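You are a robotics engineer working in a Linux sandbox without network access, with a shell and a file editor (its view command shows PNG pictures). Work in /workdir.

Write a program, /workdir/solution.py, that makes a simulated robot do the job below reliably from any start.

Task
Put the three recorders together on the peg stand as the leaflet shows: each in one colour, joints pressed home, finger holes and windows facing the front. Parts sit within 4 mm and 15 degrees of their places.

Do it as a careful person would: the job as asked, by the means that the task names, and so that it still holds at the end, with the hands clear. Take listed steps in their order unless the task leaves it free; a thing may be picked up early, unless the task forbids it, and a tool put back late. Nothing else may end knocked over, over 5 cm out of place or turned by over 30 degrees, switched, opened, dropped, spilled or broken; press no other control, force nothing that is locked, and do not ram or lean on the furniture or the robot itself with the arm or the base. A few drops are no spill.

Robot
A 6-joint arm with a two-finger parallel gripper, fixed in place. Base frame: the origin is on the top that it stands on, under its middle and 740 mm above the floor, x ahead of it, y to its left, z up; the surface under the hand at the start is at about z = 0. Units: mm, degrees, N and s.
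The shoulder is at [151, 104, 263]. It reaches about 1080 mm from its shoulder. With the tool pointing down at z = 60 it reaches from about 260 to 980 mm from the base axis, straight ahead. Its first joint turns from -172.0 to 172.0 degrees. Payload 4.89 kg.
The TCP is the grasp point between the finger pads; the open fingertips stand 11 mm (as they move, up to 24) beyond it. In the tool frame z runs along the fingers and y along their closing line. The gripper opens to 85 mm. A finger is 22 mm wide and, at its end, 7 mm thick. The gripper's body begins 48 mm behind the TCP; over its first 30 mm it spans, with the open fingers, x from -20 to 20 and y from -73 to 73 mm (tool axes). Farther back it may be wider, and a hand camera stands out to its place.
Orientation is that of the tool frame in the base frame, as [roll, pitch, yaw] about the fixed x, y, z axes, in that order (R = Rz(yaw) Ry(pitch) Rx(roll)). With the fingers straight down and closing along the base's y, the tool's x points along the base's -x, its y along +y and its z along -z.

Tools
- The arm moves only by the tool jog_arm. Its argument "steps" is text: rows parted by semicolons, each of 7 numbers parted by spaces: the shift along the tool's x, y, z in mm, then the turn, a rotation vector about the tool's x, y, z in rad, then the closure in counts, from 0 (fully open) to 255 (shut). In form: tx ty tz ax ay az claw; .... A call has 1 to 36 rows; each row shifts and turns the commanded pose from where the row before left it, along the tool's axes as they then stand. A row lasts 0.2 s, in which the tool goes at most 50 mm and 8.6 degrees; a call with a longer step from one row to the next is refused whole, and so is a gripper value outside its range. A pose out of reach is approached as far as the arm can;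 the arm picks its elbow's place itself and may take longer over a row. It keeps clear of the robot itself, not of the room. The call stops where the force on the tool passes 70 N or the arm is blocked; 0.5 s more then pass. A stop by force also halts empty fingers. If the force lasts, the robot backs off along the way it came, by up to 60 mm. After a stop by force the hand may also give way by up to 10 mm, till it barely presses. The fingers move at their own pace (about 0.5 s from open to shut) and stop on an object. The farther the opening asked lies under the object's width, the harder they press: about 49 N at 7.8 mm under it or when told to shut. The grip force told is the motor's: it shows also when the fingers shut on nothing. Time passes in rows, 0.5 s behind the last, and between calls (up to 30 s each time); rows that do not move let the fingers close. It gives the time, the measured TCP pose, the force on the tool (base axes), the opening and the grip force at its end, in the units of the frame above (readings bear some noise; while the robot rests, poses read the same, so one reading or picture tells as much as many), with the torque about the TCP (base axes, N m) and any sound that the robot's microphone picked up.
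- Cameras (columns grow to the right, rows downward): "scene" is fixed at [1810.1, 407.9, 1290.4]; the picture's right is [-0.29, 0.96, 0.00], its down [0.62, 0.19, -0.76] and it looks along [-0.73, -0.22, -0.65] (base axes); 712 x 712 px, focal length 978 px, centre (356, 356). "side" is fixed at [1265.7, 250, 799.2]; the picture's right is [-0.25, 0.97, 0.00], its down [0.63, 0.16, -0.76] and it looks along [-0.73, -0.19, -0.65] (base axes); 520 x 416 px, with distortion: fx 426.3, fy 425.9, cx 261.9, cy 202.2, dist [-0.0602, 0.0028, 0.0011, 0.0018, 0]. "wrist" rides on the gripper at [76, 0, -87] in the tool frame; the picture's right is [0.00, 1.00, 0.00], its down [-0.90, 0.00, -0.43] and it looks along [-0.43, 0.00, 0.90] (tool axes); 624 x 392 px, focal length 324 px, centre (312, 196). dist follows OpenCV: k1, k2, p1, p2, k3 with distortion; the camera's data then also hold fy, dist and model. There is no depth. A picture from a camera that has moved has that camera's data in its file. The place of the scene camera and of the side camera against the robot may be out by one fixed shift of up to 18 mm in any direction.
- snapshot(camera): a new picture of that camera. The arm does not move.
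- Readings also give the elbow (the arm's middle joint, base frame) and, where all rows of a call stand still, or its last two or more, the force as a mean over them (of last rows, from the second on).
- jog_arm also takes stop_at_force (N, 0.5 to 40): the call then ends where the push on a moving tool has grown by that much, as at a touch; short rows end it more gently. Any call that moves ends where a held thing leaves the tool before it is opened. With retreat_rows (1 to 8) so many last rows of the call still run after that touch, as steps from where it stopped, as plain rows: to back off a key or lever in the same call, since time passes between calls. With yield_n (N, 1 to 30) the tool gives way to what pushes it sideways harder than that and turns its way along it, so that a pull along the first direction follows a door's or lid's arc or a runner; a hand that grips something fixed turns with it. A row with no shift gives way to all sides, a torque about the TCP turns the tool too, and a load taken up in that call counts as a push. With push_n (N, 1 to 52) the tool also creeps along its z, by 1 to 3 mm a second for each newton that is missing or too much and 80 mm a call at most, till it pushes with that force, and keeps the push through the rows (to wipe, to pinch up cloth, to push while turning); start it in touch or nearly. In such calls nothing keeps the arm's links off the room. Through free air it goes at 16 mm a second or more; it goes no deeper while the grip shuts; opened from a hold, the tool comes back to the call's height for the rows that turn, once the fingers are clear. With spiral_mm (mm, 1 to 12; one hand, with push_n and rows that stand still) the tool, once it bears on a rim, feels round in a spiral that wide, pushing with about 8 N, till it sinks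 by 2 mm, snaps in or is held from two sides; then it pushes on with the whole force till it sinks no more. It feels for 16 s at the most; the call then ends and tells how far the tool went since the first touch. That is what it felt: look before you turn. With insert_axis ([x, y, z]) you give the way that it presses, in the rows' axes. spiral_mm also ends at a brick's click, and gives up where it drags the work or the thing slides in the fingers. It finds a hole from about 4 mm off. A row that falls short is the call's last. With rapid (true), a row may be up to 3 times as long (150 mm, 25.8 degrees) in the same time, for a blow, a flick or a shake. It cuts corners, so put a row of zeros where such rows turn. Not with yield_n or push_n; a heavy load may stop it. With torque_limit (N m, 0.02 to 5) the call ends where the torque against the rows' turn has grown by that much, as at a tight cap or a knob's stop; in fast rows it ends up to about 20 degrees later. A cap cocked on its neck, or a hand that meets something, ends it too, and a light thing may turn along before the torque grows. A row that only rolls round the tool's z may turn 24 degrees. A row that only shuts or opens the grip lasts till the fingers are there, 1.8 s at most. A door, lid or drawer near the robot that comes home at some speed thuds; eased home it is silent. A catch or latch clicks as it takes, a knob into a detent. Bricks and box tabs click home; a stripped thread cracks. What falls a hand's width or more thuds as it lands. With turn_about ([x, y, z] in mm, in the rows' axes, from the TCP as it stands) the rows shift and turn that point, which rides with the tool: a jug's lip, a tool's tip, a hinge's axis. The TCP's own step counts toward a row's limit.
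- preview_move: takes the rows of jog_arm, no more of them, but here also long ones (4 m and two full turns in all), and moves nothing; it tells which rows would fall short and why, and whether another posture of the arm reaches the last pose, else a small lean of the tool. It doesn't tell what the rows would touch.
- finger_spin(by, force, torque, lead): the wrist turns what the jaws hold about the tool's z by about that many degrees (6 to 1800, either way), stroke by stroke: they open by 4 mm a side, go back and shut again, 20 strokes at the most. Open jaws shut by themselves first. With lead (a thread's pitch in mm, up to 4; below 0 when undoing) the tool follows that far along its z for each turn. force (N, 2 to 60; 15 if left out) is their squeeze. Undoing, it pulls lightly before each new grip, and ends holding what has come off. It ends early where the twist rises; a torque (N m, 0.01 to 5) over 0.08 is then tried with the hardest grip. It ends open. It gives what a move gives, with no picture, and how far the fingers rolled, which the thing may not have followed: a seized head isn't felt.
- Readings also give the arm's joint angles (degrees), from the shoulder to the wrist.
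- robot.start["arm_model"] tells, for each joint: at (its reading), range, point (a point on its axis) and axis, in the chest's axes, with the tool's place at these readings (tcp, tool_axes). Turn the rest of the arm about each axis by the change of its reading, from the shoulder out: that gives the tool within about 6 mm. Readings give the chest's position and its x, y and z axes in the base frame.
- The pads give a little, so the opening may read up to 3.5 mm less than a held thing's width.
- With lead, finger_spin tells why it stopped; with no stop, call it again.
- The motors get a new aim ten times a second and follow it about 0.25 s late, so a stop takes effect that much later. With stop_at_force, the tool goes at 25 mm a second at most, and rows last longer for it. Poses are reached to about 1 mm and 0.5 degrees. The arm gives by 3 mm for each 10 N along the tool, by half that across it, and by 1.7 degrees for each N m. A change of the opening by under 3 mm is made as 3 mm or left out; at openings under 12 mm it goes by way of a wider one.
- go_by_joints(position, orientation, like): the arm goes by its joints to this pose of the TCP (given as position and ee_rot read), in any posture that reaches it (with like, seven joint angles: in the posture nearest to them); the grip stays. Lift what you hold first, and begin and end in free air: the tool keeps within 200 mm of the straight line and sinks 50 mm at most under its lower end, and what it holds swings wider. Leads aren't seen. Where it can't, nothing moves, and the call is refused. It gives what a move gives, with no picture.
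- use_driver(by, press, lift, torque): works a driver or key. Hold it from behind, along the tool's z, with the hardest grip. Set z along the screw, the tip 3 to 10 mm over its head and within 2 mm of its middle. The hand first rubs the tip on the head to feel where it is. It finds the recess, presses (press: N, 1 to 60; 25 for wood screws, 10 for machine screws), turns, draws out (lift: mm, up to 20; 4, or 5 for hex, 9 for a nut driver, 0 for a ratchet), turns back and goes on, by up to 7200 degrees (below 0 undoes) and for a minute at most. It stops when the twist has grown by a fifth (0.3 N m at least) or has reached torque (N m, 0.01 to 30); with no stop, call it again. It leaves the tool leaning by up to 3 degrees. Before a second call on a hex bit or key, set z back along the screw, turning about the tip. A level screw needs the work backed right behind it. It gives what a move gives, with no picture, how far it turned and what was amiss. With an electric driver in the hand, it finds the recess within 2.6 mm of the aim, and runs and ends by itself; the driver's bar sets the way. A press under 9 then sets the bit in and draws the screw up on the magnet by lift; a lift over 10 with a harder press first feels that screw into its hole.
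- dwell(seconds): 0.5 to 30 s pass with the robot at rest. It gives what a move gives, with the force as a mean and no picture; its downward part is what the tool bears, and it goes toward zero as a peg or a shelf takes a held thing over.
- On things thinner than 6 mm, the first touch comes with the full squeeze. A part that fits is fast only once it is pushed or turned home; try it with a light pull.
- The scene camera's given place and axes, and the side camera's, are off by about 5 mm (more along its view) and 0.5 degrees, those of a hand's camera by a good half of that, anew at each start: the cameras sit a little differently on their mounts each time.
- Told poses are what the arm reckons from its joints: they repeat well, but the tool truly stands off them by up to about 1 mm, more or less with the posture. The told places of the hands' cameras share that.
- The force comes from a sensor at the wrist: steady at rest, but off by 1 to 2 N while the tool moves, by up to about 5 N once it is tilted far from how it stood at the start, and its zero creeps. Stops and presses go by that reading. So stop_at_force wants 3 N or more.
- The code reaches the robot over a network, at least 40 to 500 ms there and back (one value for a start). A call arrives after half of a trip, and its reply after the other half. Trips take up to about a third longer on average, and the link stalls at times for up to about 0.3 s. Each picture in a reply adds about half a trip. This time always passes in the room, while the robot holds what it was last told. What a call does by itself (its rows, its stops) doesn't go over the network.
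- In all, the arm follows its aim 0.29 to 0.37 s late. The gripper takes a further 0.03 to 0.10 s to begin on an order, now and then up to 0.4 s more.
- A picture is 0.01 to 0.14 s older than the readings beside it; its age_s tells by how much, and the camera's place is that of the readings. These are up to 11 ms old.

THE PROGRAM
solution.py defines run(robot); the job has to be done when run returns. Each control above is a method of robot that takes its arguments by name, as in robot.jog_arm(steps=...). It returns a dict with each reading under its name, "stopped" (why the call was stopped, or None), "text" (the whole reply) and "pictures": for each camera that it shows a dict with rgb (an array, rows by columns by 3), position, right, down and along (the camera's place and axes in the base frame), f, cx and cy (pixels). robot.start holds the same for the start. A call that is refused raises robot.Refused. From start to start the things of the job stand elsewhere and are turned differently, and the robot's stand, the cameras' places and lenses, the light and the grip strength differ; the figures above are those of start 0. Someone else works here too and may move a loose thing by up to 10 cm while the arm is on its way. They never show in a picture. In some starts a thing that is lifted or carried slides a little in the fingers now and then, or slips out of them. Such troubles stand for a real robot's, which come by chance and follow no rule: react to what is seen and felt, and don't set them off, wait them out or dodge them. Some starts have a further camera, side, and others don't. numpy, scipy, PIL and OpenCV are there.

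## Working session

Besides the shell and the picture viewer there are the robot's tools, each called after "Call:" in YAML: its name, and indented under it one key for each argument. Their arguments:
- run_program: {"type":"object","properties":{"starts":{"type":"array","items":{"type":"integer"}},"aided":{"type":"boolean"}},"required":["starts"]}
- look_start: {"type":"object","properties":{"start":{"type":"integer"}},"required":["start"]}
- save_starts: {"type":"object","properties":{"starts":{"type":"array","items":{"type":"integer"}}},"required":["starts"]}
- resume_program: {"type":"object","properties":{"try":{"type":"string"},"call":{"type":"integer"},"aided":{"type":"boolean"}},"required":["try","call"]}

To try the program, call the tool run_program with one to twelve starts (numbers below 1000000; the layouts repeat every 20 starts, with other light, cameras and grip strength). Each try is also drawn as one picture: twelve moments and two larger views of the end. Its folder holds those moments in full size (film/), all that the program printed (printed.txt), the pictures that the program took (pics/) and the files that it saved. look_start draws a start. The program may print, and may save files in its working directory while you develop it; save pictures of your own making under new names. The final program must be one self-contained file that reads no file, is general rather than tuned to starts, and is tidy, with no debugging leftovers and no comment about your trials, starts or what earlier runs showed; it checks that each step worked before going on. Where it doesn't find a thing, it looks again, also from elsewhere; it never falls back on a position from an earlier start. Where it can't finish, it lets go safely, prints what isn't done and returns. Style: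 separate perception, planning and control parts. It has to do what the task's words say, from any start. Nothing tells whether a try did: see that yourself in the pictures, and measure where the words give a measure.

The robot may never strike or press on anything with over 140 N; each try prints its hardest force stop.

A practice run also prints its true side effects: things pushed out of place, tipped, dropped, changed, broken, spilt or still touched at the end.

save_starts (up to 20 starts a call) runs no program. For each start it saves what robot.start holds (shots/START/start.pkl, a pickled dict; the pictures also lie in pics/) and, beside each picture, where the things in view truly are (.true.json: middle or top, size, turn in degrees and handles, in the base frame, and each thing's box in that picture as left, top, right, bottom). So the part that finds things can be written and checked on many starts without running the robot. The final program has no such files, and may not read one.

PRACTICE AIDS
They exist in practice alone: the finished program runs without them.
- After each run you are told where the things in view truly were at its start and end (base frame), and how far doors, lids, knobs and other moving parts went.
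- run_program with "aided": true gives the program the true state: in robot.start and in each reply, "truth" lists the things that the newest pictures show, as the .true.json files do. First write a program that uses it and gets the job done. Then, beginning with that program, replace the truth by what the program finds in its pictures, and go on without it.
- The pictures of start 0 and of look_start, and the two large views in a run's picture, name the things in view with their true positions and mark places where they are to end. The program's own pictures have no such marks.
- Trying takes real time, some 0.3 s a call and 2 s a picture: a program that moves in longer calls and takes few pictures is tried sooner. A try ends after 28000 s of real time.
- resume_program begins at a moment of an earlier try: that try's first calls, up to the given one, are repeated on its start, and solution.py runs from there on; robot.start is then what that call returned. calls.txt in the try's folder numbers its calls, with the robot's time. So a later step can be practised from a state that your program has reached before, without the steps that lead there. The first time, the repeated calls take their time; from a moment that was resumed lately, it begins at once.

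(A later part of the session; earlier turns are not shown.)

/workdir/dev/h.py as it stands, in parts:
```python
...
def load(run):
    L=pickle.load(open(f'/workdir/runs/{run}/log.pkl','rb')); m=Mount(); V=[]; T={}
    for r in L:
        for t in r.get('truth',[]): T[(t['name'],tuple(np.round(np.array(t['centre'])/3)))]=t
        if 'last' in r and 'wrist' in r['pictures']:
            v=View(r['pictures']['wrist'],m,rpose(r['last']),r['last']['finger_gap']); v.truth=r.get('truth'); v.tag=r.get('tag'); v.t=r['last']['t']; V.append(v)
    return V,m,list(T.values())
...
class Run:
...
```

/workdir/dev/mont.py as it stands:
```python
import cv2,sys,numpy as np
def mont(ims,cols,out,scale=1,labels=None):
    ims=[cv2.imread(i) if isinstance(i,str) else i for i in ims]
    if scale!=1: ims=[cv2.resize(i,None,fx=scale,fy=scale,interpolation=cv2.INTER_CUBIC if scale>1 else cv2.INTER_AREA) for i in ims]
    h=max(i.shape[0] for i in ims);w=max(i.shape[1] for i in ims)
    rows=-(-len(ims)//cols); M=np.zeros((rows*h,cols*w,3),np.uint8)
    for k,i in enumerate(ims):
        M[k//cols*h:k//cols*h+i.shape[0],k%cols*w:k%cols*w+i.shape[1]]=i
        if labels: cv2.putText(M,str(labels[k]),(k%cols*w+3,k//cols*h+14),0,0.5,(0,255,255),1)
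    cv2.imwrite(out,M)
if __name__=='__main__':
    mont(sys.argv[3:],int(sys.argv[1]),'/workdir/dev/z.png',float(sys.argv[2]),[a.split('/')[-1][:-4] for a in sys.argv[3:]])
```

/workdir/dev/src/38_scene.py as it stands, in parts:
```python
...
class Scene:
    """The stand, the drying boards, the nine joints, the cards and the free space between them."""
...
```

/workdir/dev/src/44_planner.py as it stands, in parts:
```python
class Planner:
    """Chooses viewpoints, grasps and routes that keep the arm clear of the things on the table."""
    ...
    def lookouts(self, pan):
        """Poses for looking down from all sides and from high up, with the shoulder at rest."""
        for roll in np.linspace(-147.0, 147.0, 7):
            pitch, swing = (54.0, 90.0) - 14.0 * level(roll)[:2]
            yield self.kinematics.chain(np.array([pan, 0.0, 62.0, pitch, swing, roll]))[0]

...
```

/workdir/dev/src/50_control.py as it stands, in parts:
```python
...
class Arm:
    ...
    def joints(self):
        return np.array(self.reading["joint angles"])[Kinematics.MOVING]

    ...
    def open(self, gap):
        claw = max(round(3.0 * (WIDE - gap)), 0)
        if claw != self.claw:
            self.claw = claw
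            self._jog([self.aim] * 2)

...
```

```bash
cd /workdir/dev; cat h.py | head -70; cat x_log.py; python - <<'E'
import pickle
L=pickle.load(open('../runs/024_start21/log.pkl','rb'))
print(type(L), len(L))
E
```

```text
import sys,glob,pickle,time; sys.path.insert(0,'/workdir/dev')
from mont import mont
for f in sorted(glob.glob('/workdir/dev/src/*.py')): exec(compile(open(f).read(),f,'exec'))
def rpose(r): return make_pose(r['position'],Rotation.from_euler('xyz',r['ee_rot'],degrees=True).as_matrix())
def load(run):
    L=pickle.load(open(f'/workdir/runs/{run}/log.pkl','rb')); m=Mount(); V=[]; T={}
    for r in L:
        for t in r.get('truth',[]): T[(t['name'],tuple(np.round(np.array(t['centre'])/3)))]=t
        if 'last' in r and 'wrist' in r['pictures']:
            v=View(r['pictures']['wrist'],m,rpose(r['last']),r['last']['finger_gap']); v.truth=r.get('truth'); v.tag=r.get('tag'); v.t=r['last']['t']; V.append(v)
    return V,m,list(T.values())
def tparts(T):
    out=[]
    for t in T:
        for s in SHAPES:
            if s.name+' joint' in t['name']:
                out.append((s,make_pose(np.array(t['centre'])-s.length/2*UP,rotation((t['yaw']-90)*UP)) if t['tilt']<10 else None,t))
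    return out
SURV=[f'006_start{s}' for s in (1,2,3,4,5,7,8,9,10,11)]
def calib(V,m):
    tr=StandTracker(m); n=[tr.update(v) for v in V]; return tr,n
def draw(v,items,scale=3,crop=None,pad=14):
    im=cv2.resize(v.rgb[:,:,::-1],None,fx=scale,fy=scale,interpolation=cv2.INTER_CUBIC); al=[]
    for rings,pose in items:
        p,n=outline(rings,pose,v,150); px=v.project(apply(pose,p)); al.append(px)
        for q in px: cv2.circle(im,tuple(np.round(((q+.5)*scale-.5)*4).astype(int).tolist()),3,(0,255,0),-1,shift=2)
    if crop:
        a=np.vstack(al[:1])
        if len(a)<10: return None
        c=(a.min(0)+a.max(0))/2; r=np.ptp(a,axis=0).max()/2+pad
        im=cv2.resize(cv2.getRectSubPix(im,(int(2*r*scale),)*2,tuple(((c+.5)*scale).tolist())),(crop,crop),interpolation=cv2.INTER_AREA)
    return im
def tcolour(s,p,V): return max(COLOURS,key=lambda c:sum(sample(v.tint[c],v.project(apply(p,s.spine(10)))).sum()*(0.5 if c=='ivory' else 1) for v in V))
def wballs(s,p):
    return s.balls(p)
np.set_printoptions(precision=2,suppress=True,linewidth=220)
def report(S,T):
    o=[]
    for p in S.parts:
        tag=p.colour[0]+p.shape.name[0]
        if p.pose is None: o.append(tag+' MISSING'); continue
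        c=[t for s,_,t in tparts(T) if s is p.shape]
        t=min(c,key=lambda t:np.linalg.norm(p.middle-t['centre'])); d=np.linalg.norm(p.middle-t['centre'])
        o.append(f"{tag}{'' if p.upright else 'L'} {d:.1f}"+(' WRONG' if d>8 else '')+(f" y{wrap(heading(p.pose[:3,0])-t['yaw']+90):.0f}{'' if p.front_known else '?'}" if p.upright and (p.front_known or p.shape is HEAD) else ''))
    for b in S.boards:
        c=[t for t in T if 'board' in t['name']]
        if c:
            t=min(c,key=lambda t:np.linalg.norm(b[:2,3]-t['centre'][:2])); o.append(f"B {np.linalg.norm(b[:2,3]-t['centre'][:2]):.1f}/{wrap(2*(heading(b[:3,0])-t['yaw']))/2:.1f}")
    t=[t for t in T if t['name']=='leaflet']
    if 0:
        p=make_pose([*t[-1]['centre'][:2],0],rotation((t[-1]['yaw']-90)*UP))@make_pose([96.5,0,0]); o.append('L %.0f/%.0f'%separation(p,S.leaflet))
    return '|'.join(o)
def hmap(S):
    sp=S.space; solid=~(sp.free|sp.free[0])
    im=cv2.applyColorMap((solid.sum(0)*14).astype(np.uint8),cv2.COLORMAP_TURBO)
    for p,_ in sp.bare_places(70): im[tuple(sp.grid.cells(p).round().astype(int))]=255
    for b in S.obstacles(): im[tuple(sp.grid.cells(b).round().astype(int))]=(255,0,255)
    return im
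class Run:
    def __init__(s,name):
        s.name=name; s.dir=f'/workdir/runs/{name}'; s.L=pickle.load(open(s.dir+'/log.pkl','rb')); s.K=Kinematics(s.L[0])
        s.snaps=[r for r in s.L[1:] if r['call']=='snapshot']; s.files=sorted(glob.glob(s.dir+'/pics/*_wrist.png'))[1:]
        s.mount=Mount(); e=open(s.dir+'/log.txt').read().strip().split('[')[-1].strip(']'); s.mount.set_error(np.array(e.split(),float))
    def view(s,r,mount=None):
        if isinstance(r,int): r=[q for q in s.snaps if q['n']==r][0]
        p=dict(r['pictures']['wrist']); p['rgb']=cv2.imread(s.files[[q['n'] for q in s.snaps].index(r['n'])])[:,:,::-1].copy()
        v=View(p,mount or s.mount,rpose(r['last']),r['last']['finger_gap']); v.truth=r.get('truth'); v.n=r['n']; v.tags=r.get('tags',[]); return v
    def tagged(s,kind): return [(r['n'],t) for r in s.L[1:] for t in r.get('tags',[]) if t['kind']==kind]
    def truth(s,upto=10**9,since=0):
        T={}


# ---- dev logging ----
import pickle, time, traceback
_run = run
def run(robot):
    f = open('log.txt', 'w'); log = []; st = {'r': robot.start, 'n': 0, 'truth': []}
    np.set_printoptions(precision=1, suppress=True, linewidth=220)
    def say(*a): print(f"[{st['n']} t{st['r']['t']:.0f}]", *a, file=f); f.flush()
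    def strip(r):
        r = dict(r); r['pictures'] = {k: {a: b for a, b in v.items() if a != 'rgb'} for k, v in (r.get('pictures') or {}).items()}; return r
    class R:
        start = robot.start; Refused = robot.Refused
        def __getattr__(s, name):
            def call(**k):
                st['n'] += 1
                try: r = getattr(robot, name)(**k)
                except robot.Refused as x: st['n'] -= 1; say('EVENT REFUSED', x); raise
                e = strip(r); e.update(n=st['n'], call=name, args=k)
                if name == 'snapshot': e['last'] = strip(st['r']); st['truth'] = r.get('truth') or []
                else: st['r'] = r
                if r.get('stopped') and not k.get('stop_at_force') or r.get('heard') not in (None, '', 'snap') or 'left' in str(r.get('stopped')): say('EVENT', r.get('stopped'), r.get('heard'), r['position'], r['finger_gap'])
                log.append(e); return r
            return call
    def ps(p): return 'None' if p is None else f"{p[:3,3]} yaw{heading(p[:3,0]):.0f} tilt{angle_between(p[:3,2],UP):.1f}"
    def terr(part, pose):
        c = [t for t in st['truth'] or [] if part.shape.name + ' joint' in t['name']]
        if not c or pose is None: return ''
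        m = apply(pose, part.shape.length / 2 * UP); t = min(c, key=lambda t: np.linalg.norm(m - t['centre']))
        return f"ERR{m - t['centre']} y{wrap(heading(pose[:3,0]) - t['yaw'] + 90):.0f} T{t['tilt']}"
    def wrap_(cls, name, after=None, before=None):
        old = getattr(cls, name)
        def new(self, *a, **k):
            b = before(self, *a, **k) if before else None
            t0 = time.process_time(); r = old(self, *a, **k)
            if after: after(self, r, b, time.process_time() - t0, *a, **k)
            return r
        setattr(cls, name, new)
    global fit_outline
    _fo = fit_outline
    def fit_outline(*a, **k):
        r = _fo(*a, **k); st['score'] = r[1]; st['scores'] = st.get('scores', [])[-80:] + [r[1]]; return r
    def tag(**k): log[-1].setdefault('tags', []).append(k)
    def hs(h): 
        t = invert(h.offset); return f"tcp{t[:3,3]} az{heading(t[:3,1]) + 90:.0f} lean{math.degrees(math.asin(max(-1, min(1, -t[2,0])))):.0f}"
    wrap_(Scene, 'find_boards', lambda s, r, b, dt, *a: say('boards', [ps(p) for p in s.boards], f'{dt:.1f}s'))
    wrap_(Scene, 'find_joints', lambda s, r, b, dt, *a: (st.update(quiet=0), say('joints', f'{dt:.1f}s', *[f"\n    {p} {ps(p.pose)} front={p.front_known} {terr(p, p.pose)}" for p in b if p.pose is not None], '\n    missing', len(s.missing()))),
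          lambda s, *a: (st.update(quiet=1), tag(kind='find', centre=a[0], views=len(s.views), boards=list(s.boards), parts=[(p.pose, p.mounted) for p in s.parts]), s.missing())[2])
    wrap_(Scene, 'sight', lambda s, r, b, dt, part, view: st.get('quiet') or (tag(kind='sight', part=s.parts.index(part), guess=b, pose=r, parts=[p.pose for p in s.parts]), say('sight', part, ps(r), f"s{st['score']:.2f}", part.front_known, terr(part, r))), lambda s, part, view: part.pose.copy())
    wrap_(Scene, 'sight_held', lambda s, r, b, dt, hold, view: (tag(kind='held', part=s.parts.index(hold.part), guess=b, offset=hold.offset, parts=[p.pose for p in s.parts]), say('held', hold.part, r, f"s{np.array(st['scores'][-70:-68] + [max(st['scores'][-68:])]) * 10} dots{view.dots}", (hold.offset - b)[:3, 3], b[:3, :3] @ turn_between(b, hold.offset), terr(hold.part, view.tool @ b), '->', terr(hold.part, view.tool @ hold.offset))), lambda s, hold, view: hold.offset.copy())
    wrap_(Scene, 'sight_mounted', lambda s, r, b, dt, part, view: (tag(kind='mounted', part=s.parts.index(part), parts=[p.pose for p in s.parts]), say('mounted', part, r[0], 'turn', r[1] and round(r[1], 1), f"s{st['score']:.2f}", terr(part, s.seat(part)))))
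    wrap_(StandTracker, 'update', lambda s, r, b, dt, v: len(s.stays) > b and say('STAND', ps(s.pose)), lambda s, v: len(s.stays))
    wrap_(Planner, 'mounting_grasp', lambda s, r, b, dt, part: say('grasp', part, r and hs(r), f'{dt:.1f}s'))
    wrap_(Planner, 'righting_grasp', lambda s, r, b, dt, part: say('righting', part, r and hs(r), f'{dt:.1f}s'))
    wrap_(Planner, 'gets_harder', lambda s, r, b, dt, part: say('harder', part, r, f'{dt:.1f}s'))
    wrap_(Scene, 'find_cards', lambda s, r, b, dt, c: say('cards', [ps(c.pose) for c in s.cards], f'{dt:.1f}s'))
    wrap_(Planner, 'card_grasp', lambda s, r, b, dt, c, sh: say('pinch', ps(c.pose), sh, ps(r), r is not None and s.kinematics.joints(r), f'{dt:.1f}s'))
    wrap_(Scene, 'sight_lying', lambda s, r, b, dt, part, view: (tag(kind='lying', part=s.parts.index(part), guess=b, pose=r, parts=[p.pose for p in s.parts]), say('lying', part, ps(r), f"s{st['score']:.2f}", terr(part, r))), lambda s, part, view: part.pose.copy())
    wrap_(Planner, '_place', lambda s, r, b, dt, *a: say('parking', ps(r), f'{dt:.1f}s'))
    def feel(name):
        def after(s, r, b, dt, *a, **k):
            j = st['job']; h = j.hold
            say('  ', name, *[np.array(x) for x in a], r, 'F', np.array(s.reading['force']), f"gap{s.gap}", f"short{j.shortfall():.1f}" if h else s.pose[:3, 3] - s.aim[:3, 3], s.reading.get('heard') or '', s.reading['text'][-300:] if name == 'feel_for_hole' else '')
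        return after
    for n in ('feel', 'bear_down', 'shut'): wrap_(Arm, n, feel(n))
    wrap_(MouthSearch, 'miss', lambda s, r, b, dt, *a: say('MISS', *a, 'next', s.best()))
    wrap_(Job, '__init__', lambda s, *a: st.update(job=s))
    wrap_(Job, 'recover', None, lambda s: say('RECOVER', traceback.format_exc().strip().split('\n')[-1] if 'Setback' in traceback.format_exc().strip().split('\n')[-1] else traceback.format_exc()))
    try: _run(R())
    except Exception: say('CRASH', traceback.format_exc())
    say('END', [str(p) for p in st['job'].scene.parts if not p.mounted], st['job'].scene.mount.error)
    pickle.dump([strip(robot.start)] + log, open('log.pkl', 'wb')); f.close()
<class 'list'> 180
```

View /workdir/runs/024_start21/film.png

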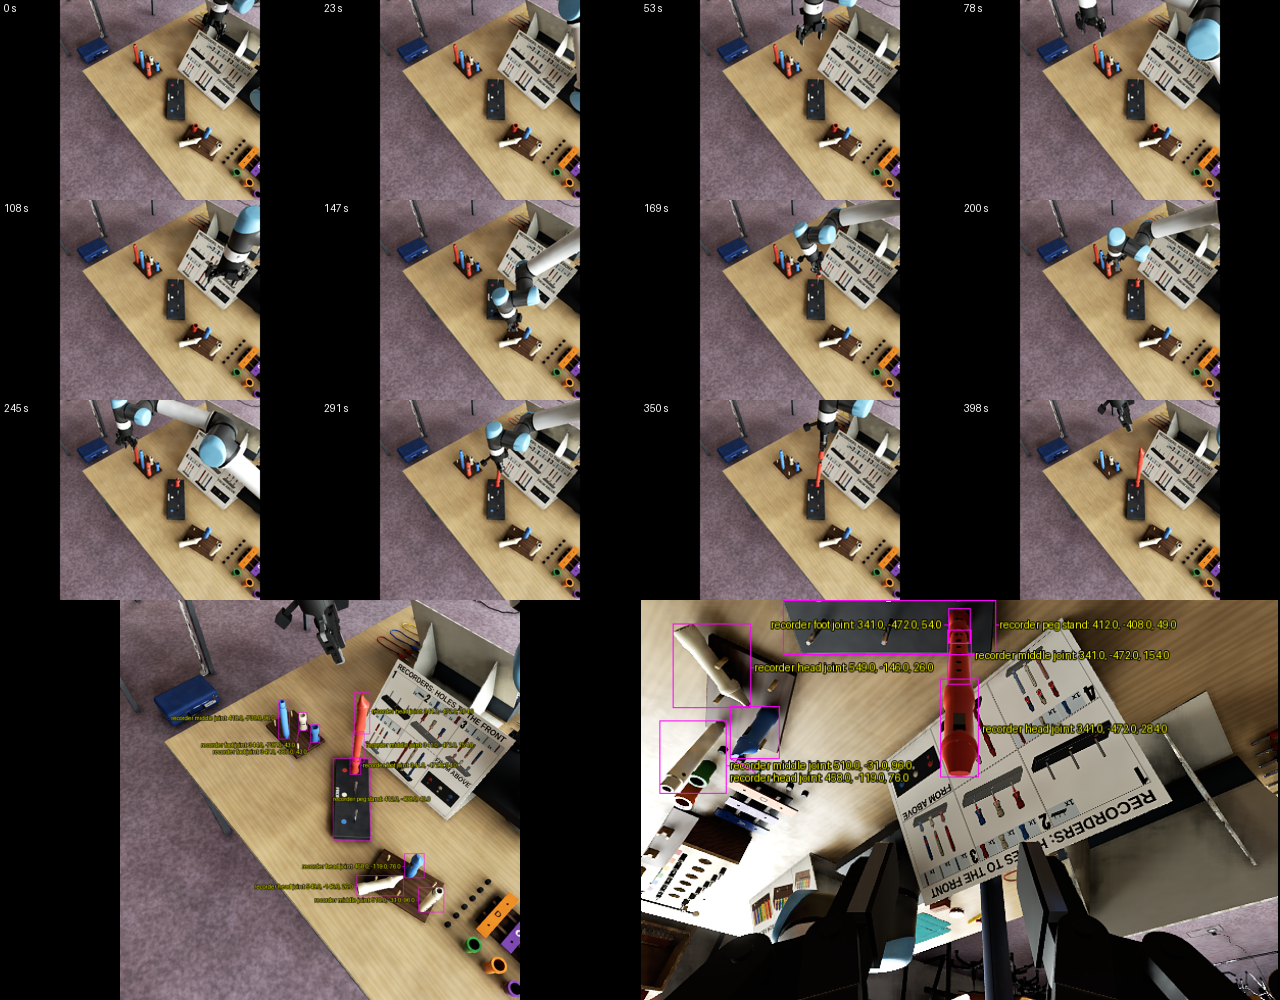

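```bash
cd /workdir/dev; export OMP_NUM_THREADS=1 OPENBLAS_NUM_THREADS=1; sed -n 70,120p h.py; cat > a.py <<'E'
from h import *
R=Run('024_start21')
s=R.L[0]
print(s['position'],s['ee_rot'],s['joint angles'], s['arm_model']['range'])
for r in R.L[1:5]: print(r['text'][:900]); print(r['joint angles'])
K=R.K
P=Planner(K,Scene())
for p in P.lookouts(s['joint angles'][0]): print(p[:3,3],K.joints(p,-8))
E
python a.py
```

```text
        T={}
        for r in s.L:
            if since<=r.get('n',0)<=upto:
                for t in r.get('truth') or []: T[(t['name'],tuple(np.round(np.array(t['centre'])/3)))]=t
        return list(T.values())
    def scene(s,tag):
        S=Scene(); S.mount=s.mount
        for p,q in zip(S.parts,tag['parts']): p.pose=q[0] if isinstance(q,tuple) else q
        S.boards=list(tag.get('boards') or s.tagged('find')[1][1]['boards']); return S
def saved_scene(s):
    lf,st,b,P,sp,start,T=pickle.load(open(f'/workdir/dev/sc_{s}.pkl','rb')); S=Scene(); S.cards=[] if lf is None else [Card(lf)]; S.stand.pose=st; S.boards=b
    for p,q in zip(S.parts,P): p.pose=q
    S.space=FreeSpace.__new__(FreeSpace); S.space.__dict__.update(sp); S.space.grid=Grid(st[:3,3],750.,10.)
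    return S,Planner(Kinematics(start),S),T
[84.8, -487.5, 287.8] [-180.0, 0.0, -179.9] [-103.1, 1.4, 0.0, 112.3, 113.7, 90.0, -103.1] [[-170.0, 170.0], [-95.0, 112.0], [0.0, 0.0], [2.0, 164.0], [-66.0, 273.0], [-170.0, 170.0], [-175.0, 175.0]]
t: 4.5
position: [53.8, -484.1, 613.6]
ee_rot: [176.4, -6.9, -139.5]
force: [-0.8, -0.1, 0.9]
ft_torque: [0.02, -0.12, -0.01]
finger_gap: 85.1
gripper_force: 0.1
joint angles: [-103.2, 0.0, 0.0, 66.1, 69.5, 97.0, -143.7]
elbow: [67.1, -2.2, 688.0]
out of reach, approached as far as the arm can: row 18 (row 18: the arm would meet the robot's body; short by 8.0 mm and 1.0 degrees)
joints allow a turn about the tool's z of: [310.0, -30.0]
chest position: [0.1, 0.1, 262.9]
chest axes: [[1.0, 0.0, 0.0], [0.0, 1.0, 0.0], [0.0, 0.0, 1.0]]
[-103.2, 0.0, 0.0, 66.1, 69.5, 97.0, -143.7]
t: 5.5
position: [53.8, -484.2, 613.4]
ee_rot: [176.4, -6.9, -139.6]
force: [-1.1, 0.0, 0.9]
mean force: [-0.99, -0.08, 0.96]
ft_torque: [0.01, -0.17, -0.02]
finger_gap: 85.1
gripper_force: 0.1
joint angles: [-103.2, 0.0, 0.0, 66.0, 69.5, 97.0, -143.6]
elbow: [67.1, -2.2, 688.0]
joints allow a turn about the tool's z of: [310.0, -30.0]
chest position: [0.1, 0.1, 262.9]
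chest axes: [[1.0, 0.0, 0.0], [0.0, 1.0, 0.0], [0.0, 0.0, 1.0]]
[-103.2, 0.0, 0.0, 66.0, 69.5, 97.0, -143.6]
t: 6.6
position: [53.8, -484.2, 613.5]
ee_rot: [176.4, -6.9, -139.6]
force: [-1.3, -0.3, 1.1]
ft_torque: [0.06, -0.21, -0.02]
finger_gap: 85.1
gripper_force: 0.0
joint angles: [-103.2, 0.0, 0.0, 66.0, 69.5, 97.0, -143.6]
elbow: [67.1, -2.2, 688.0]
out of reach, approached as far as the arm can: row 2 (row 2: the arm would meet the robot's body; short by 14.0 mm and 2.0 degrees)
joints allow a turn about the tool's z of: [310.0, -30.0]
chest position: [0.1, 0.1, 262.9]
chest axes: [[1.0, 0.0, 0.0], [0.0, 1.0, 0.0], [0.0, 0.0, 1.0]]
[-103.2, 0.0, 0.0, 66.0, 69.5, 97.0, -143.6]
t: 7.7
position: [53.8, -484.2, 613.5]
ee_rot: [176.4, -6.9, -139.6]
force: [-1.1, 0.3, 0.8]
mean force: [-1.02, -0.05, 0.96]
ft_torque: [-0.03, -0.18, -0.01]
finger_gap: 85.1
gripper_force: 0.1
joint angles: [-103.2, 0.0, 0.0, 66.0, 69.5, 97.0, -143.6]
elbow: [67.1, -2.2, 688.0]
joints allow a turn about the tool's z of: [310.0, -30.0]
chest position: [0.1, 0.1, 262.9]
chest axes: [[1.0, 0.0, 0.0], [0.0, 1.0, 0.0], [0.0, 0.0, 1.0]]
[-103.2, 0.0, 0.0, 66.0, 69.5, 97.0, -143.6]
[  54.68 -472.5   639.12] [-103.1     0.     62.     65.74   97.62 -147.  ]
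[  38.72 -426.93  627.77] [-103.1     0.     62.     55.95  103.86  -98.  ]
[  63.18 -381.88  615.14] [-103.1     0.     62.     44.82  100.57  -49.  ]
[ 111.66 -369.35  610.13] [-103.1    0.    62.    40.    90.    -0. ]
[ 149.62 -401.99  615.14] [-103.1     0.     62.     44.82   79.43   49.  ]
[ 151.68 -453.22  627.77] [-103.1     0.     62.     55.95   76.14   98.  ]
[ 117.24 -487.06  639.12] [-103.1     0.     62.     65.74   82.38  147.  ]
```

```bash
cd /workdir/dev/src; cat 38_scene.py
```

```text
# ---- Everything that is known of the table ----


def gaps_between(first, second):
    """For two sets of balls: the gap between each pair."""
    return cdist(first[:, :3], second[:, :3]) - first[:, 3:] - second[:, 3]


def post_balls(place, top, radius):
    return np.array([(place[0], place[1], z, radius) for z in np.arange(top - radius, 10.0, -5.0)])


class Scene:
    """The stand, the drying boards, the nine joints, the cards and the free space between them."""

    def __init__(self):
        self.mount = Mount()
        self.stand = StandTracker(self.mount)
        self.parts = [Part(shape, colour) for shape in SHAPES for colour in COLOURS]
        self.boards = []
        self.cards = []
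        self.space = None
        self.views = []  # the pictures since anything last moved

    def missing(self):
        return [part for part in self.parts if part.pose is None]

    def below(self, part):
        """The joints of the same recorder that go under this one."""
        return [other for other in self.parts
                if other.colour == part.colour and other.shape.home < part.shape.home]

    def seat(self, part):
        return self.stand.pose @ make_pose([PEG_X, dot_place(part.colour)[1], part.shape.home])

    def slabs(self):
        stand = [] if self.stand.pose is None else [(self.stand.pose, STAND_SIZE)]
        return [(board, BOARD_SIZE) for board in self.boards] + stand

    def ground(self, points, margin=0.0):
        """The height of the table, board or stand under each point."""
        height = np.zeros(np.shape(points)[:-1])
        for pose, size in self.slabs():
            over = np.all(np.abs(apply(invert(pose), points)[..., :2]) < size[:2] / 2 + margin, -1)
            height = np.maximum(height, over * size[2])
        return height

    def pins(self):
        return [apply(board, (x, y, 0.0)) for board in self.boards for x, y in BOARD_PINS]

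    def joint_balls(self, *left_out):
        return np.vstack([np.zeros((0, 4))] + [part.shape.balls(part.pose) for part in self.parts
                                               if part.pose is not None and part not in left_out])

    def obstacles(self, *left_out):
        """Balls that fill the joints, the boards' pins and the stand's pegs."""
        posts = [post_balls(pin, PIN_TOP, PIN_RADIUS) for pin in self.pins()]
        if self.stand.pose is not None:
            posts += [post_balls(self.seat(part)[:3, 3], PEG_TOP, PEG_RADIUS)
                      for part in self.parts if part.shape is FOOT]
        return np.vstack([self.joint_balls(*left_out)] + posts)

    def last_obstacles(self, part):
        """The obstacles as they will be once all joints but this one are mounted."""
        return np.vstack([self.obstacles(*self.parts)] + [
            other.shape.balls(self.seat(other)) for other in self.parts if other is not part])

    def clearance(self, balls):
        """How far each ball is from air that has not been seen to be free."""
        if self.space is None:
            return balls[:, 2] - CEILING - balls[:, 3]
        return self.space.clearance(balls[:, :3]) - balls[:, 3]

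    def card_rims(self, *left_out):
        return np.vstack([np.zeros((0, 4))] + [card_rim(card.pose) for card in self.cards
                                               if card not in left_out])

    def card_gap(self, balls):
        """The least gap between these balls and the cards, or the air where the leaflet may be."""
        if not self.cards:
            return np.maximum(self.clearance(balls), balls[:, 2] - balls[:, 3] - CARD_RISE[2]).min()
        local = np.array([apply(invert(card.pose), balls[:, :3]) for card in self.cards])
        nearest = ramp(local @ CARD_RISE, 0.0, CARD_RISE @ CARD_RISE)[..., None] * CARD_RISE
        nearest[..., 1] = np.clip(local[..., 1], -CARD_WIDTH / 2, CARD_WIDTH / 2)
        return np.min(np.linalg.norm(local - nearest, axis=2) - balls[:, 3])

    def take_in(self, view):
        """Note a new picture and follow the stand in it."""
        before = self.stand.pose
        view.dots = self.stand.update(view)
        if before is not None:
            for part in self.parts:
                if part.mounted:
                    part.pose = self.stand.pose @ invert(before) @ part.pose
        self.views = self.views[-23:] + [view]

    def carve(self, view):
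        known = [apply(pose, slab(size).reshape(-1, 3)) for pose, size in self.slabs()]
        known += [apply(part.pose, part.shape.rings.reshape(-1, 3)) for part in self.parts
                  if part.pose is not None]
        known += [pin + box_corners((-3, -3, 0), (3, 3, PIN_TOP)) for pin in self.pins()]
        known += [apply(self.seat(part), box_corners((-4, -4, 0), (4, 4, FOOT.travel)))
                  for part in self.parts if part.shape is FOOT]
        self.space.carve(view, known)

    def views_of(self, point, count):
        """The nearest of the current pictures that show this point."""
        showing = [view for view in self.views if view.shows(point)]
        return sorted(showing, key=lambda view: np.linalg.norm(view.position - point))[:count]

    def find_boards(self, centre, reach):
        """Look for drying boards in the current pictures; a new fit takes an older one's place."""
        fits = []
        for guess in propose_boards(self.views, Grid(centre, reach, 5.0)):
            views = self.views_of(guess[:3, 3], 6)
            if len(views) >= 2:
                fits.append(fit_outline(slab(BOARD_SIZE), "brown", guess, views, STANDING,
                                        reaches=(12, 6, 3, 2), others=self.joint_balls()))
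        found = [pose for pose, score in sorted(fits, key=lambda fit: -fit[1]) if score > 0.3]
        older, self.boards = self.boards, []
        for pose in found + older:
            if all(separation(pose, other)[0] > BOARD_SIZE[0] for other, _ in self.slabs()):
                self.boards.append(pose)

    def find_cards(self, centre):
        """Look for cards in the current pictures; a known card follows the best fit near it."""
        fits = [fit_outline(card_points(2, 2), "paper", guess, self.views, STANDING,
                            reaches=(16, 8, 4, 3), others=self.joint_balls())
                for guess in propose_cards(self.views, Grid(centre, 900.0, 6.0))]
        settled = []
        for pose, score in sorted(fits, key=lambda fit: -fit[1]):
            known = [card for card in self.cards
                     if np.linalg.norm(apply(card.pose - pose, CARD_RISE / 2)) < 150.0]
            if score > 0.5 and not any(card in settled for card in known):
                if not known:
                    self.cards.append(Card(pose))
                settled.append((known or self.cards)[-1])
                settled[-1].pose = pose

    def fit_loose(self, part, guess, views, reaches):
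        """Fit a joint that stands or lies on the table, on a board or on the stand."""
        middle = apply(guess, 0.5 * part.shape.length * UP)
        if abs(guess[2, 2]) > 0.9:
            guess = shifted(guess, (self.ground(middle) + part.shape.length / 2 - middle[2]) * UP)
            freedom, frame = STANDING, None
        else:
            freedom, frame = LYING, make_pose(middle, axes_from(guess[:3, 2], UP))
        return fit_outline(part.shape.rings, part.colour, guess, views, freedom, frame, reaches,
                           self.joint_balls(part))

    def _judge(self, part, guess, thorough):
        """The fitted pose near a guess, and a score that is zero for one that cannot be."""
        views = self.views_of(apply(guess, 0.5 * part.shape.length * UP), 7 if thorough else 4)
        overlap = gaps_between(part.shape.balls(guess), self.joint_balls(part))
        if len(views) < 3 or np.min(overlap, initial=0.0) < -14.0:
            return guess, 0.0
        turns = (0, 90, 180, 270) if thorough and part.shape is HEAD else (0,)
        reaches = (6, 4, 3, 2) if thorough else (8, 4, 2)
        return max((self.fit_loose(part, spun(guess, turn), views, reaches) for turn in turns),
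                   key=lambda fit: fit[1])

    def find_joints(self, centres):
        """Look round these places for missing and moved joints; the best fits are settled first."""
        for part in self.parts:
            if (part.pose is not None and not part.mounted
                    and cdist([part.middle[:2]], np.array(centres)[:, :2]).min() < 200.0):
                pose, score = self._judge(part, part.pose, False)
                if score < 0.45 or separation(pose, part.pose)[0] > 4.0:
                    part.lose()
        missing, pins = self.missing(), self.pins()
        guesses = [(part, make_pose(pin)) for part in missing for pin in pins]
        for centre in centres:
            guesses += propose_joints(self.views_of(centre, 10), Grid(centre, 300.0, 5.0), missing)
        trials = [(part, *self._judge(part, guess, False)) for part, guess in guesses]
        trials = sorted((trial for trial in trials if trial[2] > 0.4), key=lambda t: -t[2])
        for least in (0.85, 0.76, 0.66):
            for i, (part, guess, score) in enumerate(trials):
                if part.pose is None and score > least - 0.25:
                    pose, score = self._judge(part, guess, True)
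                    trials[i] = (part, pose, score)
                    if score > least:
                        part.pose = pose
        for part in missing:
            if part.pose is not None:
                views = self.views_of(part.middle, 10)
                part.pose, _ = self.fit_loose(part, part.pose, views[:7], (2, 1.5))
                for view in views if part.upright else ():
                    self.sight(part, view)

    def sight(self, part, view):
        """Where one picture shows a standing joint, or None. Gathers evidence for its front."""
        pose, score = self.fit_loose(part, part.pose, [view], (4, 2, 1.5))
        if score < 0.4 or separation(pose, part.pose)[0] > 4.0:
            return None
        square = make_pose(pose[:3, 3])
        part.evidence = part.evidence + front_evidence(part.shape, square, view,
                                                       self.joint_balls(part))
        front = read_front(part.evidence)
        if front is not None:
            part.front_known, part.pose = True, spun(make_pose(part.pose[:3, 3]), front)
        return make_pose(pose[:3, 3], part.pose[:3, :3]) if part.front_known else pose

    def sight_lying(self, part, view):
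        """Where a new picture and the earlier ones together show a lying joint, or None."""
        earlier = [other for other in self.views_of(part.middle, 5) if other is not view]
        pose, _ = self.fit_loose(part, part.pose, [view] + earlier, (3, 2, 1.5))
        _, score = fit_outline(part.shape.rings, part.colour, pose, [view], 3.0 * UNMOVED,
                               reaches=(2, 1.5), others=self.joint_balls(part))
        return pose if score > 0.35 else None

    def sight_mounted(self, part, view):
        """How far a picture shows a joint off its seat, and its turn off the front; else Nones.

        A joint that has snapped in cannot stand too high, and only a head can lean far out.
        """
        others = self.joint_balls(part)
        pose, score = fit_outline(part.shape.rings, part.colour, self.seat(part), [view],
                                  LEANING if part.felt_home else RAISED, None, (6, 4, 2, 1.5), others)
        square = make_pose(pose[:3, 3], self.stand.pose[:3, :3])
        turn = read_front(front_evidence(part.shape, square, view, others))
        shift = apply(pose - self.seat(part), 0.5 * part.shape.length * UP)
        shift = np.append(shift[:2] * (part.shape is HEAD), max(shift[2], 0.0))
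        return (shift, turn) if score > 0.4 else (None, None)

    def sight_held(self, hold, view):
        """Correct how the joint sits in the fingers, if the picture shows that it has moved."""
        part = hold.part

        def fit(freedom, doubt, swing=0.0, slide=0.0):
            guess = (view.tool @ make_pose(axes=rotation([0.0, swing, 0.0])) @ hold.offset
                     @ make_pose(slide * UP))
            bore = guess[:3, 2]
            frame = make_pose(view.tool[:3, 3], axes_from(bore, np.cross(view.tool[:3, 1], bore)))
            pose, score = fit_outline(part.shape.rings, part.colour, guess, [view], freedom, frame,
                                      (3, 2, 1))
            return score - doubt - 0.002 * (abs(swing) + abs(slide)), invert(view.tool) @ pose

        fits = [(0.2, hold.offset), fit(UNMOVED, 0.0), fit(OFF_CENTRE, 0.15)]
        fits += [fit(SLIPPED, 0.12 if hold.misses else 0.4, swing, slide)
                 for swing in range(-24, 25, 3) for slide in (6, 0, -6, -14)]
        _, hold.offset = max(fits, key=lambda scored: scored[0])
        turn = read_front(front_evidence(part.shape, view.tool @ hold.offset, view), least=3.5)
        if turn is not None and abs(turn) < 30.0:
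            hold.offset = spun(hold.offset, turn)
```

```bash
cd /workdir/dev; cat x_prev.py; cat build.sh; cat l.sh; python - <<'E'
import pickle,glob
for f in sorted(glob.glob('/workdir/shots/*/start.pkl'),key=lambda f:(int(f.split('/')[-2])%20,int(f.split('/')[-2]))):
    s=pickle.load(open(f,'rb')); print(f.split('/')[-2], s['position'], s['joint angles'][:4])
for f in sorted(glob.glob('/workdir/runs/024*/log.pkl')):
    s=pickle.load(open(f,'rb'))[0]; print(f.split('/')[-2], s['position'], s['joint angles'][:4])
E
```

```text
def run(robot):
    import pickle
    K=Kinematics(robot.start); a0=Arm(robot).pose; out=[]
    for z in (400,150):
      for q1 in range(-130,71,10):
        a=a0; rows=[]; Q=[]
        for r in (130,160,190,220,250,290,330,380,440,520,640):
            p=make_pose(K.around(q1,r,z)+K.side*level(q1+90),hand_down(q1+180)); q=K.joints(p,-8)
            if q is None: continue
            rows.append(' '.join(f'{v:.5f}' for v in np.r_[(invert(a)@p)[:3,3],np.radians(turn_between(a,p))])+' 0'); a=p; Q.append((r,q))
        try: t=robot.preview_move(steps=';'.join(rows))
        except robot.Refused as e: t={'text':'REF'+str(e)}
        out.append((z,q1,Q,t))
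    pickle.dump(out,open('prev.pkl','wb'))
#!/bin/bash
# usage: build.sh [tail.py]
cd /workdir; cat dev/src/*.py > solution.py; [ -n "$1" ] && cat $1 >> solution.py; python -c "import ast;ast.parse(open('/workdir/solution.py').read())"
#!/bin/bash
# usage: l.sh pattern run...
p=$1; shift
for r in "$@"; do echo "== $r"; grep -E "$p" /workdir/runs/${r#runs/}/log.txt | sed -e 's/ joint//' -e 's/  */ /g' -e 's/\[ /[/g' -e 's/<run_path>.//' | cut -c1-${W:-150}; done
0 [535.6, -237.1, 334.9] [-41.1, 5.1, 0.0, 101.2]
1 [383.5, -200.7, 356.5] [-52.4, -17.7, 0.0, 117.9]
2 [341.6, -383.6, 335.6] [-70.1, -2.6, 0.0, 108.9]
3 [640.3, 3.9, 355.1] [-12.9, 11.1, 0.0, 91.2]
4 [518.7, -170.5, 271.9] [-36.3, 2.6, 0.0, 113.7]
5 [589.6, -24.9, 348.5] [-17.3, 4.5, 0.0, 99.7]
6 [465.8, 271.3, 299.1] [17.8, 0.8, 0.0, 111.2]
7 [565.3, 385.8, 353.2] [25.2, 18.6, 0.0, 81.7]
8 [457.1, 305.5, 325.4] [22.1, 1.3, 0.0, 106.5]
9 [546.7, 422.2, 353.1] [28.9, 19.8, 0.0, 80.1]
10 [135.6, -609.2, 357.2] [-95.6, 15.6, 0.0, 85.2]
11 [460.7, -9.2, 265.4] [-20.8, -10.0, 0.0, 126.3]
12 [412.2, 265.8, 314.4] [19.4, -6.7, 0.0, 115.9]
13 [542.6, 430.1, 352.6] [29.8, 20.1, 0.0, 79.8]
14 [565.1, -179.8, 358.0] [-34.0, 5.0, 0.0, 97.7]
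15 [437.8, -321.1, 338.7] [-56.0, 0.1, 0.0, 105.8]
16 [127.7, -451.6, 284.9] [-98.6, -2.9, 0.0, 117.0]
17 [530.7, -24.5, 264.6] [-19.5, 0.6, 0.0, 117.0]
18 [408.0, -141.7, 349.5] [-43.0, -18.3, 0.0, 119.3]
19 [575.7, 362.4, 352.9] [22.8, 17.9, 0.0, 82.7]
024_start20 [600.1, 142.8, 317.4] [1.0, 9.5, 0.0, 98.8]
024_start21 [84.8, -487.5, 287.8] [-103.1, 1.4, 0.0, 112.3]
024_start22 [382.4, -216.2, 272.6] [-54.1, -12.6, 0.0, 127.2]
024_start23 [593.2, -178.4, 320.5] [-32.3, 9.8, 0.0, 97.9]
024_start25 [496.2, -379.2, 310.3] [-54.4, 12.4, 0.0, 96.3]
024_start27 [565.4, 385.9, 353.4] [25.2, 18.7, 0.0, 81.7]
024_start28 [334.6, 272.7, 343.0] [24.5, -16.3, 0.0, 119.0]
024_start29 [547.1, 421.9, 353.1] [28.9, 19.8, 0.0, 80.1]
024_start31 [466.8, -15.2, 274.5] [-21.3, -9.7, 0.0, 124.6]
024_start33 [452.9, 316.8, 356.9] [23.5, 0.7, 0.0, 102.4]
024_start36 [154.4, -603.9, 316.6] [-93.8, 16.5, 0.0, 90.1]
024_start39 [575.8, 362.3, 353.0] [22.8, 17.9, 0.0, 82.8]
```

```bash
cd /workdir/runs; for r in 024_start2[023578] 024_start29 024_start3*; do echo == $r; grep -E "RECOVER|EVENT|CRASH|END|MISS|STAND" $r/log.txt | cut -c1-170; done
```

```text
== 024_start20
[2 t7] STAND [463.2 164.9   0. ] yaw-57 tilt0.0
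[361 t783] END [] [ 3.1 -1.4  4.1 -0.2  0.1 -0.7]
== 024_start22
[2 t6] STAND [ 356.2 -359.4    0. ] yaw-175 tilt0.0
[460 t1128] END [] [ 0.6  0.8  1.5 -0.5  0.1 -0. ]
== 024_start23
[2 t6] STAND [565.2 122.3   0. ] yaw63 tilt0.0
[159 t402] RECOVER <run_path>.Setback: it has to stand elsewhere for its holes to show
[294 t680] EVENT stopped in row 17: the held thing left the tool; the commanded pose is now the measured one thud, thud, thud [722.9, 282.0, 347.7] 0.0
[294 t680] RECOVER <run_path>.Setback: the arm was stopped (stopped in row 17: the held thing left the tool; the commanded pose is now the measured one)
[529 t1145] END [] [ 0.9  3.6  2.2 -0.3 -0.1  0.2]
== 024_start25
[8 t16] STAND [506.5 173.7   0. ] yaw-45 tilt0.0
[493 t1158] END [] [3.  2.3 4.7 0.1 0.  0.2]
== 024_start27
[6 t16] STAND [617.6  76.7   0. ] yaw-129 tilt0.0
[351 t926] RECOVER <run_path>.Setback: it is no longer where it was
[486 t1245] END [] [ 3.9 -0.6 11.  -0.2 -0.  -0. ]
== 024_start28
[2 t7] STAND [443.3  67.8   0. ] yaw38 tilt0.0
[390 t959] END [] [ 1.6  1.5 -7.1  0.1 -0.  -0.1]
== 024_start29
[2 t8] STAND [434.6 111.6   0. ] yaw-40 tilt0.0
[481 t1151] END [] [-3.2 -0.6  3.2  0.1 -0.1 -0.2]
== 024_start31
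[2 t6] STAND [559.5 -49.9   0. ] yaw86 tilt0.0
[468 t1091] END [] [ 0.4 -0.2 -3.7  0.1 -0.1  0.3]
== 024_start33
[6 t14] STAND [675.9  71.5   0. ] yaw56 tilt0.0
[278 t702] RECOVER <run_path>.Setback: it is no longer where it was
[550 t1334] END [] [1.8 0.8 5.2 0.1 0.1 0.3]
== 024_start36
[2 t4] STAND [ 364.4 -349.6    0. ] yaw-10 tilt0.0
[348 t796] END [] [ 0.8 -4.2 -5.6  0.1  0.2 -0. ]
== 024_start39
[4 t11] STAND [610.8  27.6   0. ] yaw44 tilt0.0
[78 t191] STAND [612.7  29.1   0. ] yaw44 tilt0.0
[81 t201] STAND [611.8  26.8   0. ] yaw44 tilt0.0
[376 t854] RECOVER <run_path>.Setback: it is no longer where it was
[502 t1145] END [] [-1.4 -0.4  0.1  0.  -0.1  0.1]
```

```bash
cd /workdir/runs; for r in 024_start27 024_start33 024_start39; do echo == $r; grep -B12 -A8 "no longer" $r/log.txt | grep -v -E "bear_down|boards" | sed -e 's/ joint//' -e 's/  */ /g' | cut -c1-150; done
```

```text
== 024_start27
[331 t870] held red head None s[6.9 6.5 8.2] dots3 [-0. 0. -0.] [ 0. -0. 3.] ERR[ 0. -0.1 0.2] y1 T1 -> ERR[ 0. -0.1 0.2] y-2 T1
[333 t877] feel [ -0. -0. -39.] 4.0 2.0 True F [ 0.8 -0.6 0.5] gap30.4 short12.3 
[334 t879] feel [ -0. -0. -12.3] 25.0 5.0 False F [-0.6 -1.1 14.4] gap30.4 short4.9 
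[342 t897] mounted red foot [ 0. -0. 0.] turn 6.2 s0.93 ERR[-0. 0.2 0. ] y-4 T0
[344 t900] mounted red middle [0. 0. 0.] turn None s0.97 ERR[-0. 0.2 -0. ] y-2 T0
[346 t906] mounted red middle [0. 0. 0.] turn 7.6 s0.87 ERR[-0. 0.2 0. ] y-2 T0
[348 t911] mounted red head [ 0.2 -0.2 0. ] turn 2.7 s0.87 ERR[-0. 0.2 0. ] y-2 T0
[351 t926] sight ivory head None s0.91 False 
[351 t926] RECOVER <run_path>.Setback: it is no longer where it was
[363 t954]s 0.6s 
 ivory head [ 740.8 -134.4 0.1] yaw120 tilt0.3 front=False ERR[0. 0.9 0.1] y-25 T0 
 missing 0
[365 t962] sight ivory head [ 739.9 -134.1 0. ] yaw145 tilt0.0 s0.90 True ERR[-1.1 0.9 0. ] y-0 T0
[365 t962] grasp ivory head tcp[ 0. 0. 82.] az0 lean-0 0.1s
[368 t970] sight ivory head [ 740.7 -134.3 0.1] yaw145 tilt0.0 s0.95 True ERR[-0.3 0.7 0.1] y0 T0
[370 t972] sight ivory head [ 740.8 -134. 0. ] yaw146 tilt0.0 s1.00 True ERR[-0.2 1. 0. ] y1 T0
== 024_start33
[245 t625] sight ivory middle [923.4 227. 12.1] yaw-5 tilt0.0 s1.00 True ERR[ 0.4 -1. 0.1] y-0 T0
[247 t626] sight ivory middle [923.5 227. 12.1] yaw-5 tilt0.0 s0.99 True ERR[ 0.5 -1. 0.1] y0 T0
[254 t638] feel [ -0. -0. -81.] 6.0 5.0 False F [-0.2 0.5 0.6] gap46.4 [ 0.3 0.5 -0.9] 
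[255 t639] shut None F [0. 0.4 0.6] gap23.2 [ 0.2 0.5 -0.9] 
[261 t656] held ivory middle None s[8.9 8.7 8.9] dots2 [-0. 0.1 -0. ] [-0.4 -0. 1.8] ERR[0.6 0.3 0. ] y-1 T1 -> ERR[0.7 0.2 0. ] y-3 T1
[266 t668] feel [ -0. -0. -52.] 4.0 2.0 True F [ 0.6 -0.4 1.1] gap22.8 short11.2 
[267 t670] feel [ -0. -0. -11.2] 25.0 5.0 False F [-1.6 0.8 11.1] gap22.8 short4.9 
[273 t683] mounted ivory foot [ 0. -0. 0.] turn 1.4 s0.99 ERR[-0.2 -0.1 0. ] y0 T0
[275 t686] mounted ivory middle [ 0. -0. 0.] turn 1.9 s0.96 ERR[-0.2 -0.1 0. ] y-2 T0
[278 t702] sight blue middle None s0.68 False 
[278 t702] RECOVER <run_path>.Setback: it is no longer where it was
[290 t726]s 0.7s 
 blue middle [ 411.9 -106. 11.5] yaw-116 tilt0.0 front=True ERR[ 0.9 0. -0.5] y-4 T0 
 missing 0
[290 t726] grasp blue middle tcp[ 0. 0. 122.] az0 lean-0 0.2s
[294 t739] sight blue middle [ 410.7 -106.5 12.1] yaw-115 tilt0.0 s0.65 True ERR[-0.3 -0.5 0.1] y-3 T0
[296 t741] sight blue middle [ 410.6 -106.5 11.9] yaw-114 tilt0.0 s0.64 True ERR[-0.4 -0.5 -0.1] y-2 T0
[303 t752] feel [ -0. -0. -81.] 6.0 5.0 False F [ 0.4 -0.5 0.8] gap46.4 [ 0.1 0. -0.1] 
== 024_start39
[355 t810] held red head None s[8.2 8.3 8.6] dots3 [0. 0.1 0. ] [-0. 0. 0.7] ERR[-0.6 0.5 0.4] y-0 T0 -> ERR[-0.6 0.4 0.4] y-1 T0
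[359 t819] feel [ -0. -0. -39.] 4.0 2.0 True F [0.7 0.8 0.8] gap30.4 short11.9 
[360 t820] feel [ -0. -0. -11.9] 25.0 5.0 False F [ 0.4 0.3 12.2] gap30.4 short5.6 
[370 t840] mounted red foot [ 0. -0. 0.1] turn -2.8 s0.99 ERR[-0.4 0.3 0. ] y3 T0
[372 t843] mounted red middle [ 0. -0. 0.] turn -0.5 s0.88 ERR[-0.4 0.3 0. ] y0 T0
[374 t848] mounted red head [0.8 0.1 0.1] turn 1.0 s0.94 ERR[-0.4 0.3 0. ] y-1 T0
[376 t854] sight ivory head None s1.00 False 
[376 t854] RECOVER <run_path>.Setback: it is no longer where it was
[389 t883]s 0.8s 
 ivory head [496. -57.1 0.2] yaw166 tilt0.0 front=True ERR[0. 0.9 0.2] y-0 T0 
 missing 0
[389 t883] grasp ivory head tcp[ 0. 0. 82.] az0 lean-0 0.2s
[392 t892] sight ivory head [496. -57. 0.] yaw166 tilt0.0 s0.95 True ERR[-0. 1. 0.] y0 T0
[394 t895] sight ivory head [495.8 -57.4 0.1] yaw167 tilt0.0 s0.96 True ERR[-0.2 0.6 0.1] y1 T0
[398 t903] feel [ -0. -0. -81.] 6.0 5.0 False F [0.5 0.8 0.3] gap46.4 [ 0.6 -0.7 -1.3] 
```

Call:
save_starts:
  starts: [100,101,102,103,104,105,106,107,108,109,110,111,112,113,114,115,116,117,118,119]

```text
shots/100: start.pkl, pics/000_scene.true.json, pics/000_wrist.true.json, pics/000_side.true.json
shots/101: start.pkl, pics/000_scene.true.json, pics/000_wrist.true.json, pics/000_side.true.json
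shots/102: start.pkl, pics/000_scene.true.json, pics/000_wrist.true.json, pics/000_side.true.json
shots/103: start.pkl, pics/000_scene.true.json, pics/000_wrist.true.json, pics/000_side.true.json
shots/104: start.pkl, pics/000_scene.true.json, pics/000_wrist.true.json, pics/000_side.true.json
shots/105: start.pkl, pics/000_scene.true.json, pics/000_wrist.true.json, pics/000_side.true.json
shots/106: start.pkl, pics/000_scene.true.json, pics/000_wrist.true.json, pics/000_side.true.json
shots/107: start.pkl, pics/000_scene.true.json, pics/000_wrist.true.json, pics/000_side.true.json
shots/108: start.pkl, pics/000_scene.true.json, pics/000_wrist.true.json, pics/000_side.true.json
shots/109: start.pkl, pics/000_scene.true.json, pics/000_wrist.true.json, pics/000_side.true.json
shots/110: start.pkl, pics/000_scene.true.json, pics/000_wrist.true.json, pics/000_side.true.json
shots/111: start.pkl, pics/000_scene.true.json, pics/000_wrist.true.json, pics/000_side.true.json
shots/112: start.pkl, pics/000_scene.true.json, pics/000_wrist.true.json, pics/000_side.true.json
shots/113: start.pkl, pics/000_scene.true.json, pics/000_wrist.true.json, pics/000_side.true.json
shots/114: start.pkl, pics/000_scene.true.json, pics/000_wrist.true.json, pics/000_side.true.json
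shots/115: start.pkl, pics/000_scene.true.json, pics/000_wrist.true.json, pics/000_side.true.json
shots/116: start.pkl, pics/000_scene.true.json, pics/000_wrist.true.json, pics/000_side.true.json
shots/117: start.pkl, pics/000_scene.true.json, pics/000_wrist.true.json, pics/000_side.true.json
shots/118: start.pkl, pics/000_scene.true.json, pics/000_wrist.true.json, pics/000_side.true.json
shots/119: start.pkl, pics/000_scene.true.json, pics/000_wrist.true.json, pics/000_side.true.json
```

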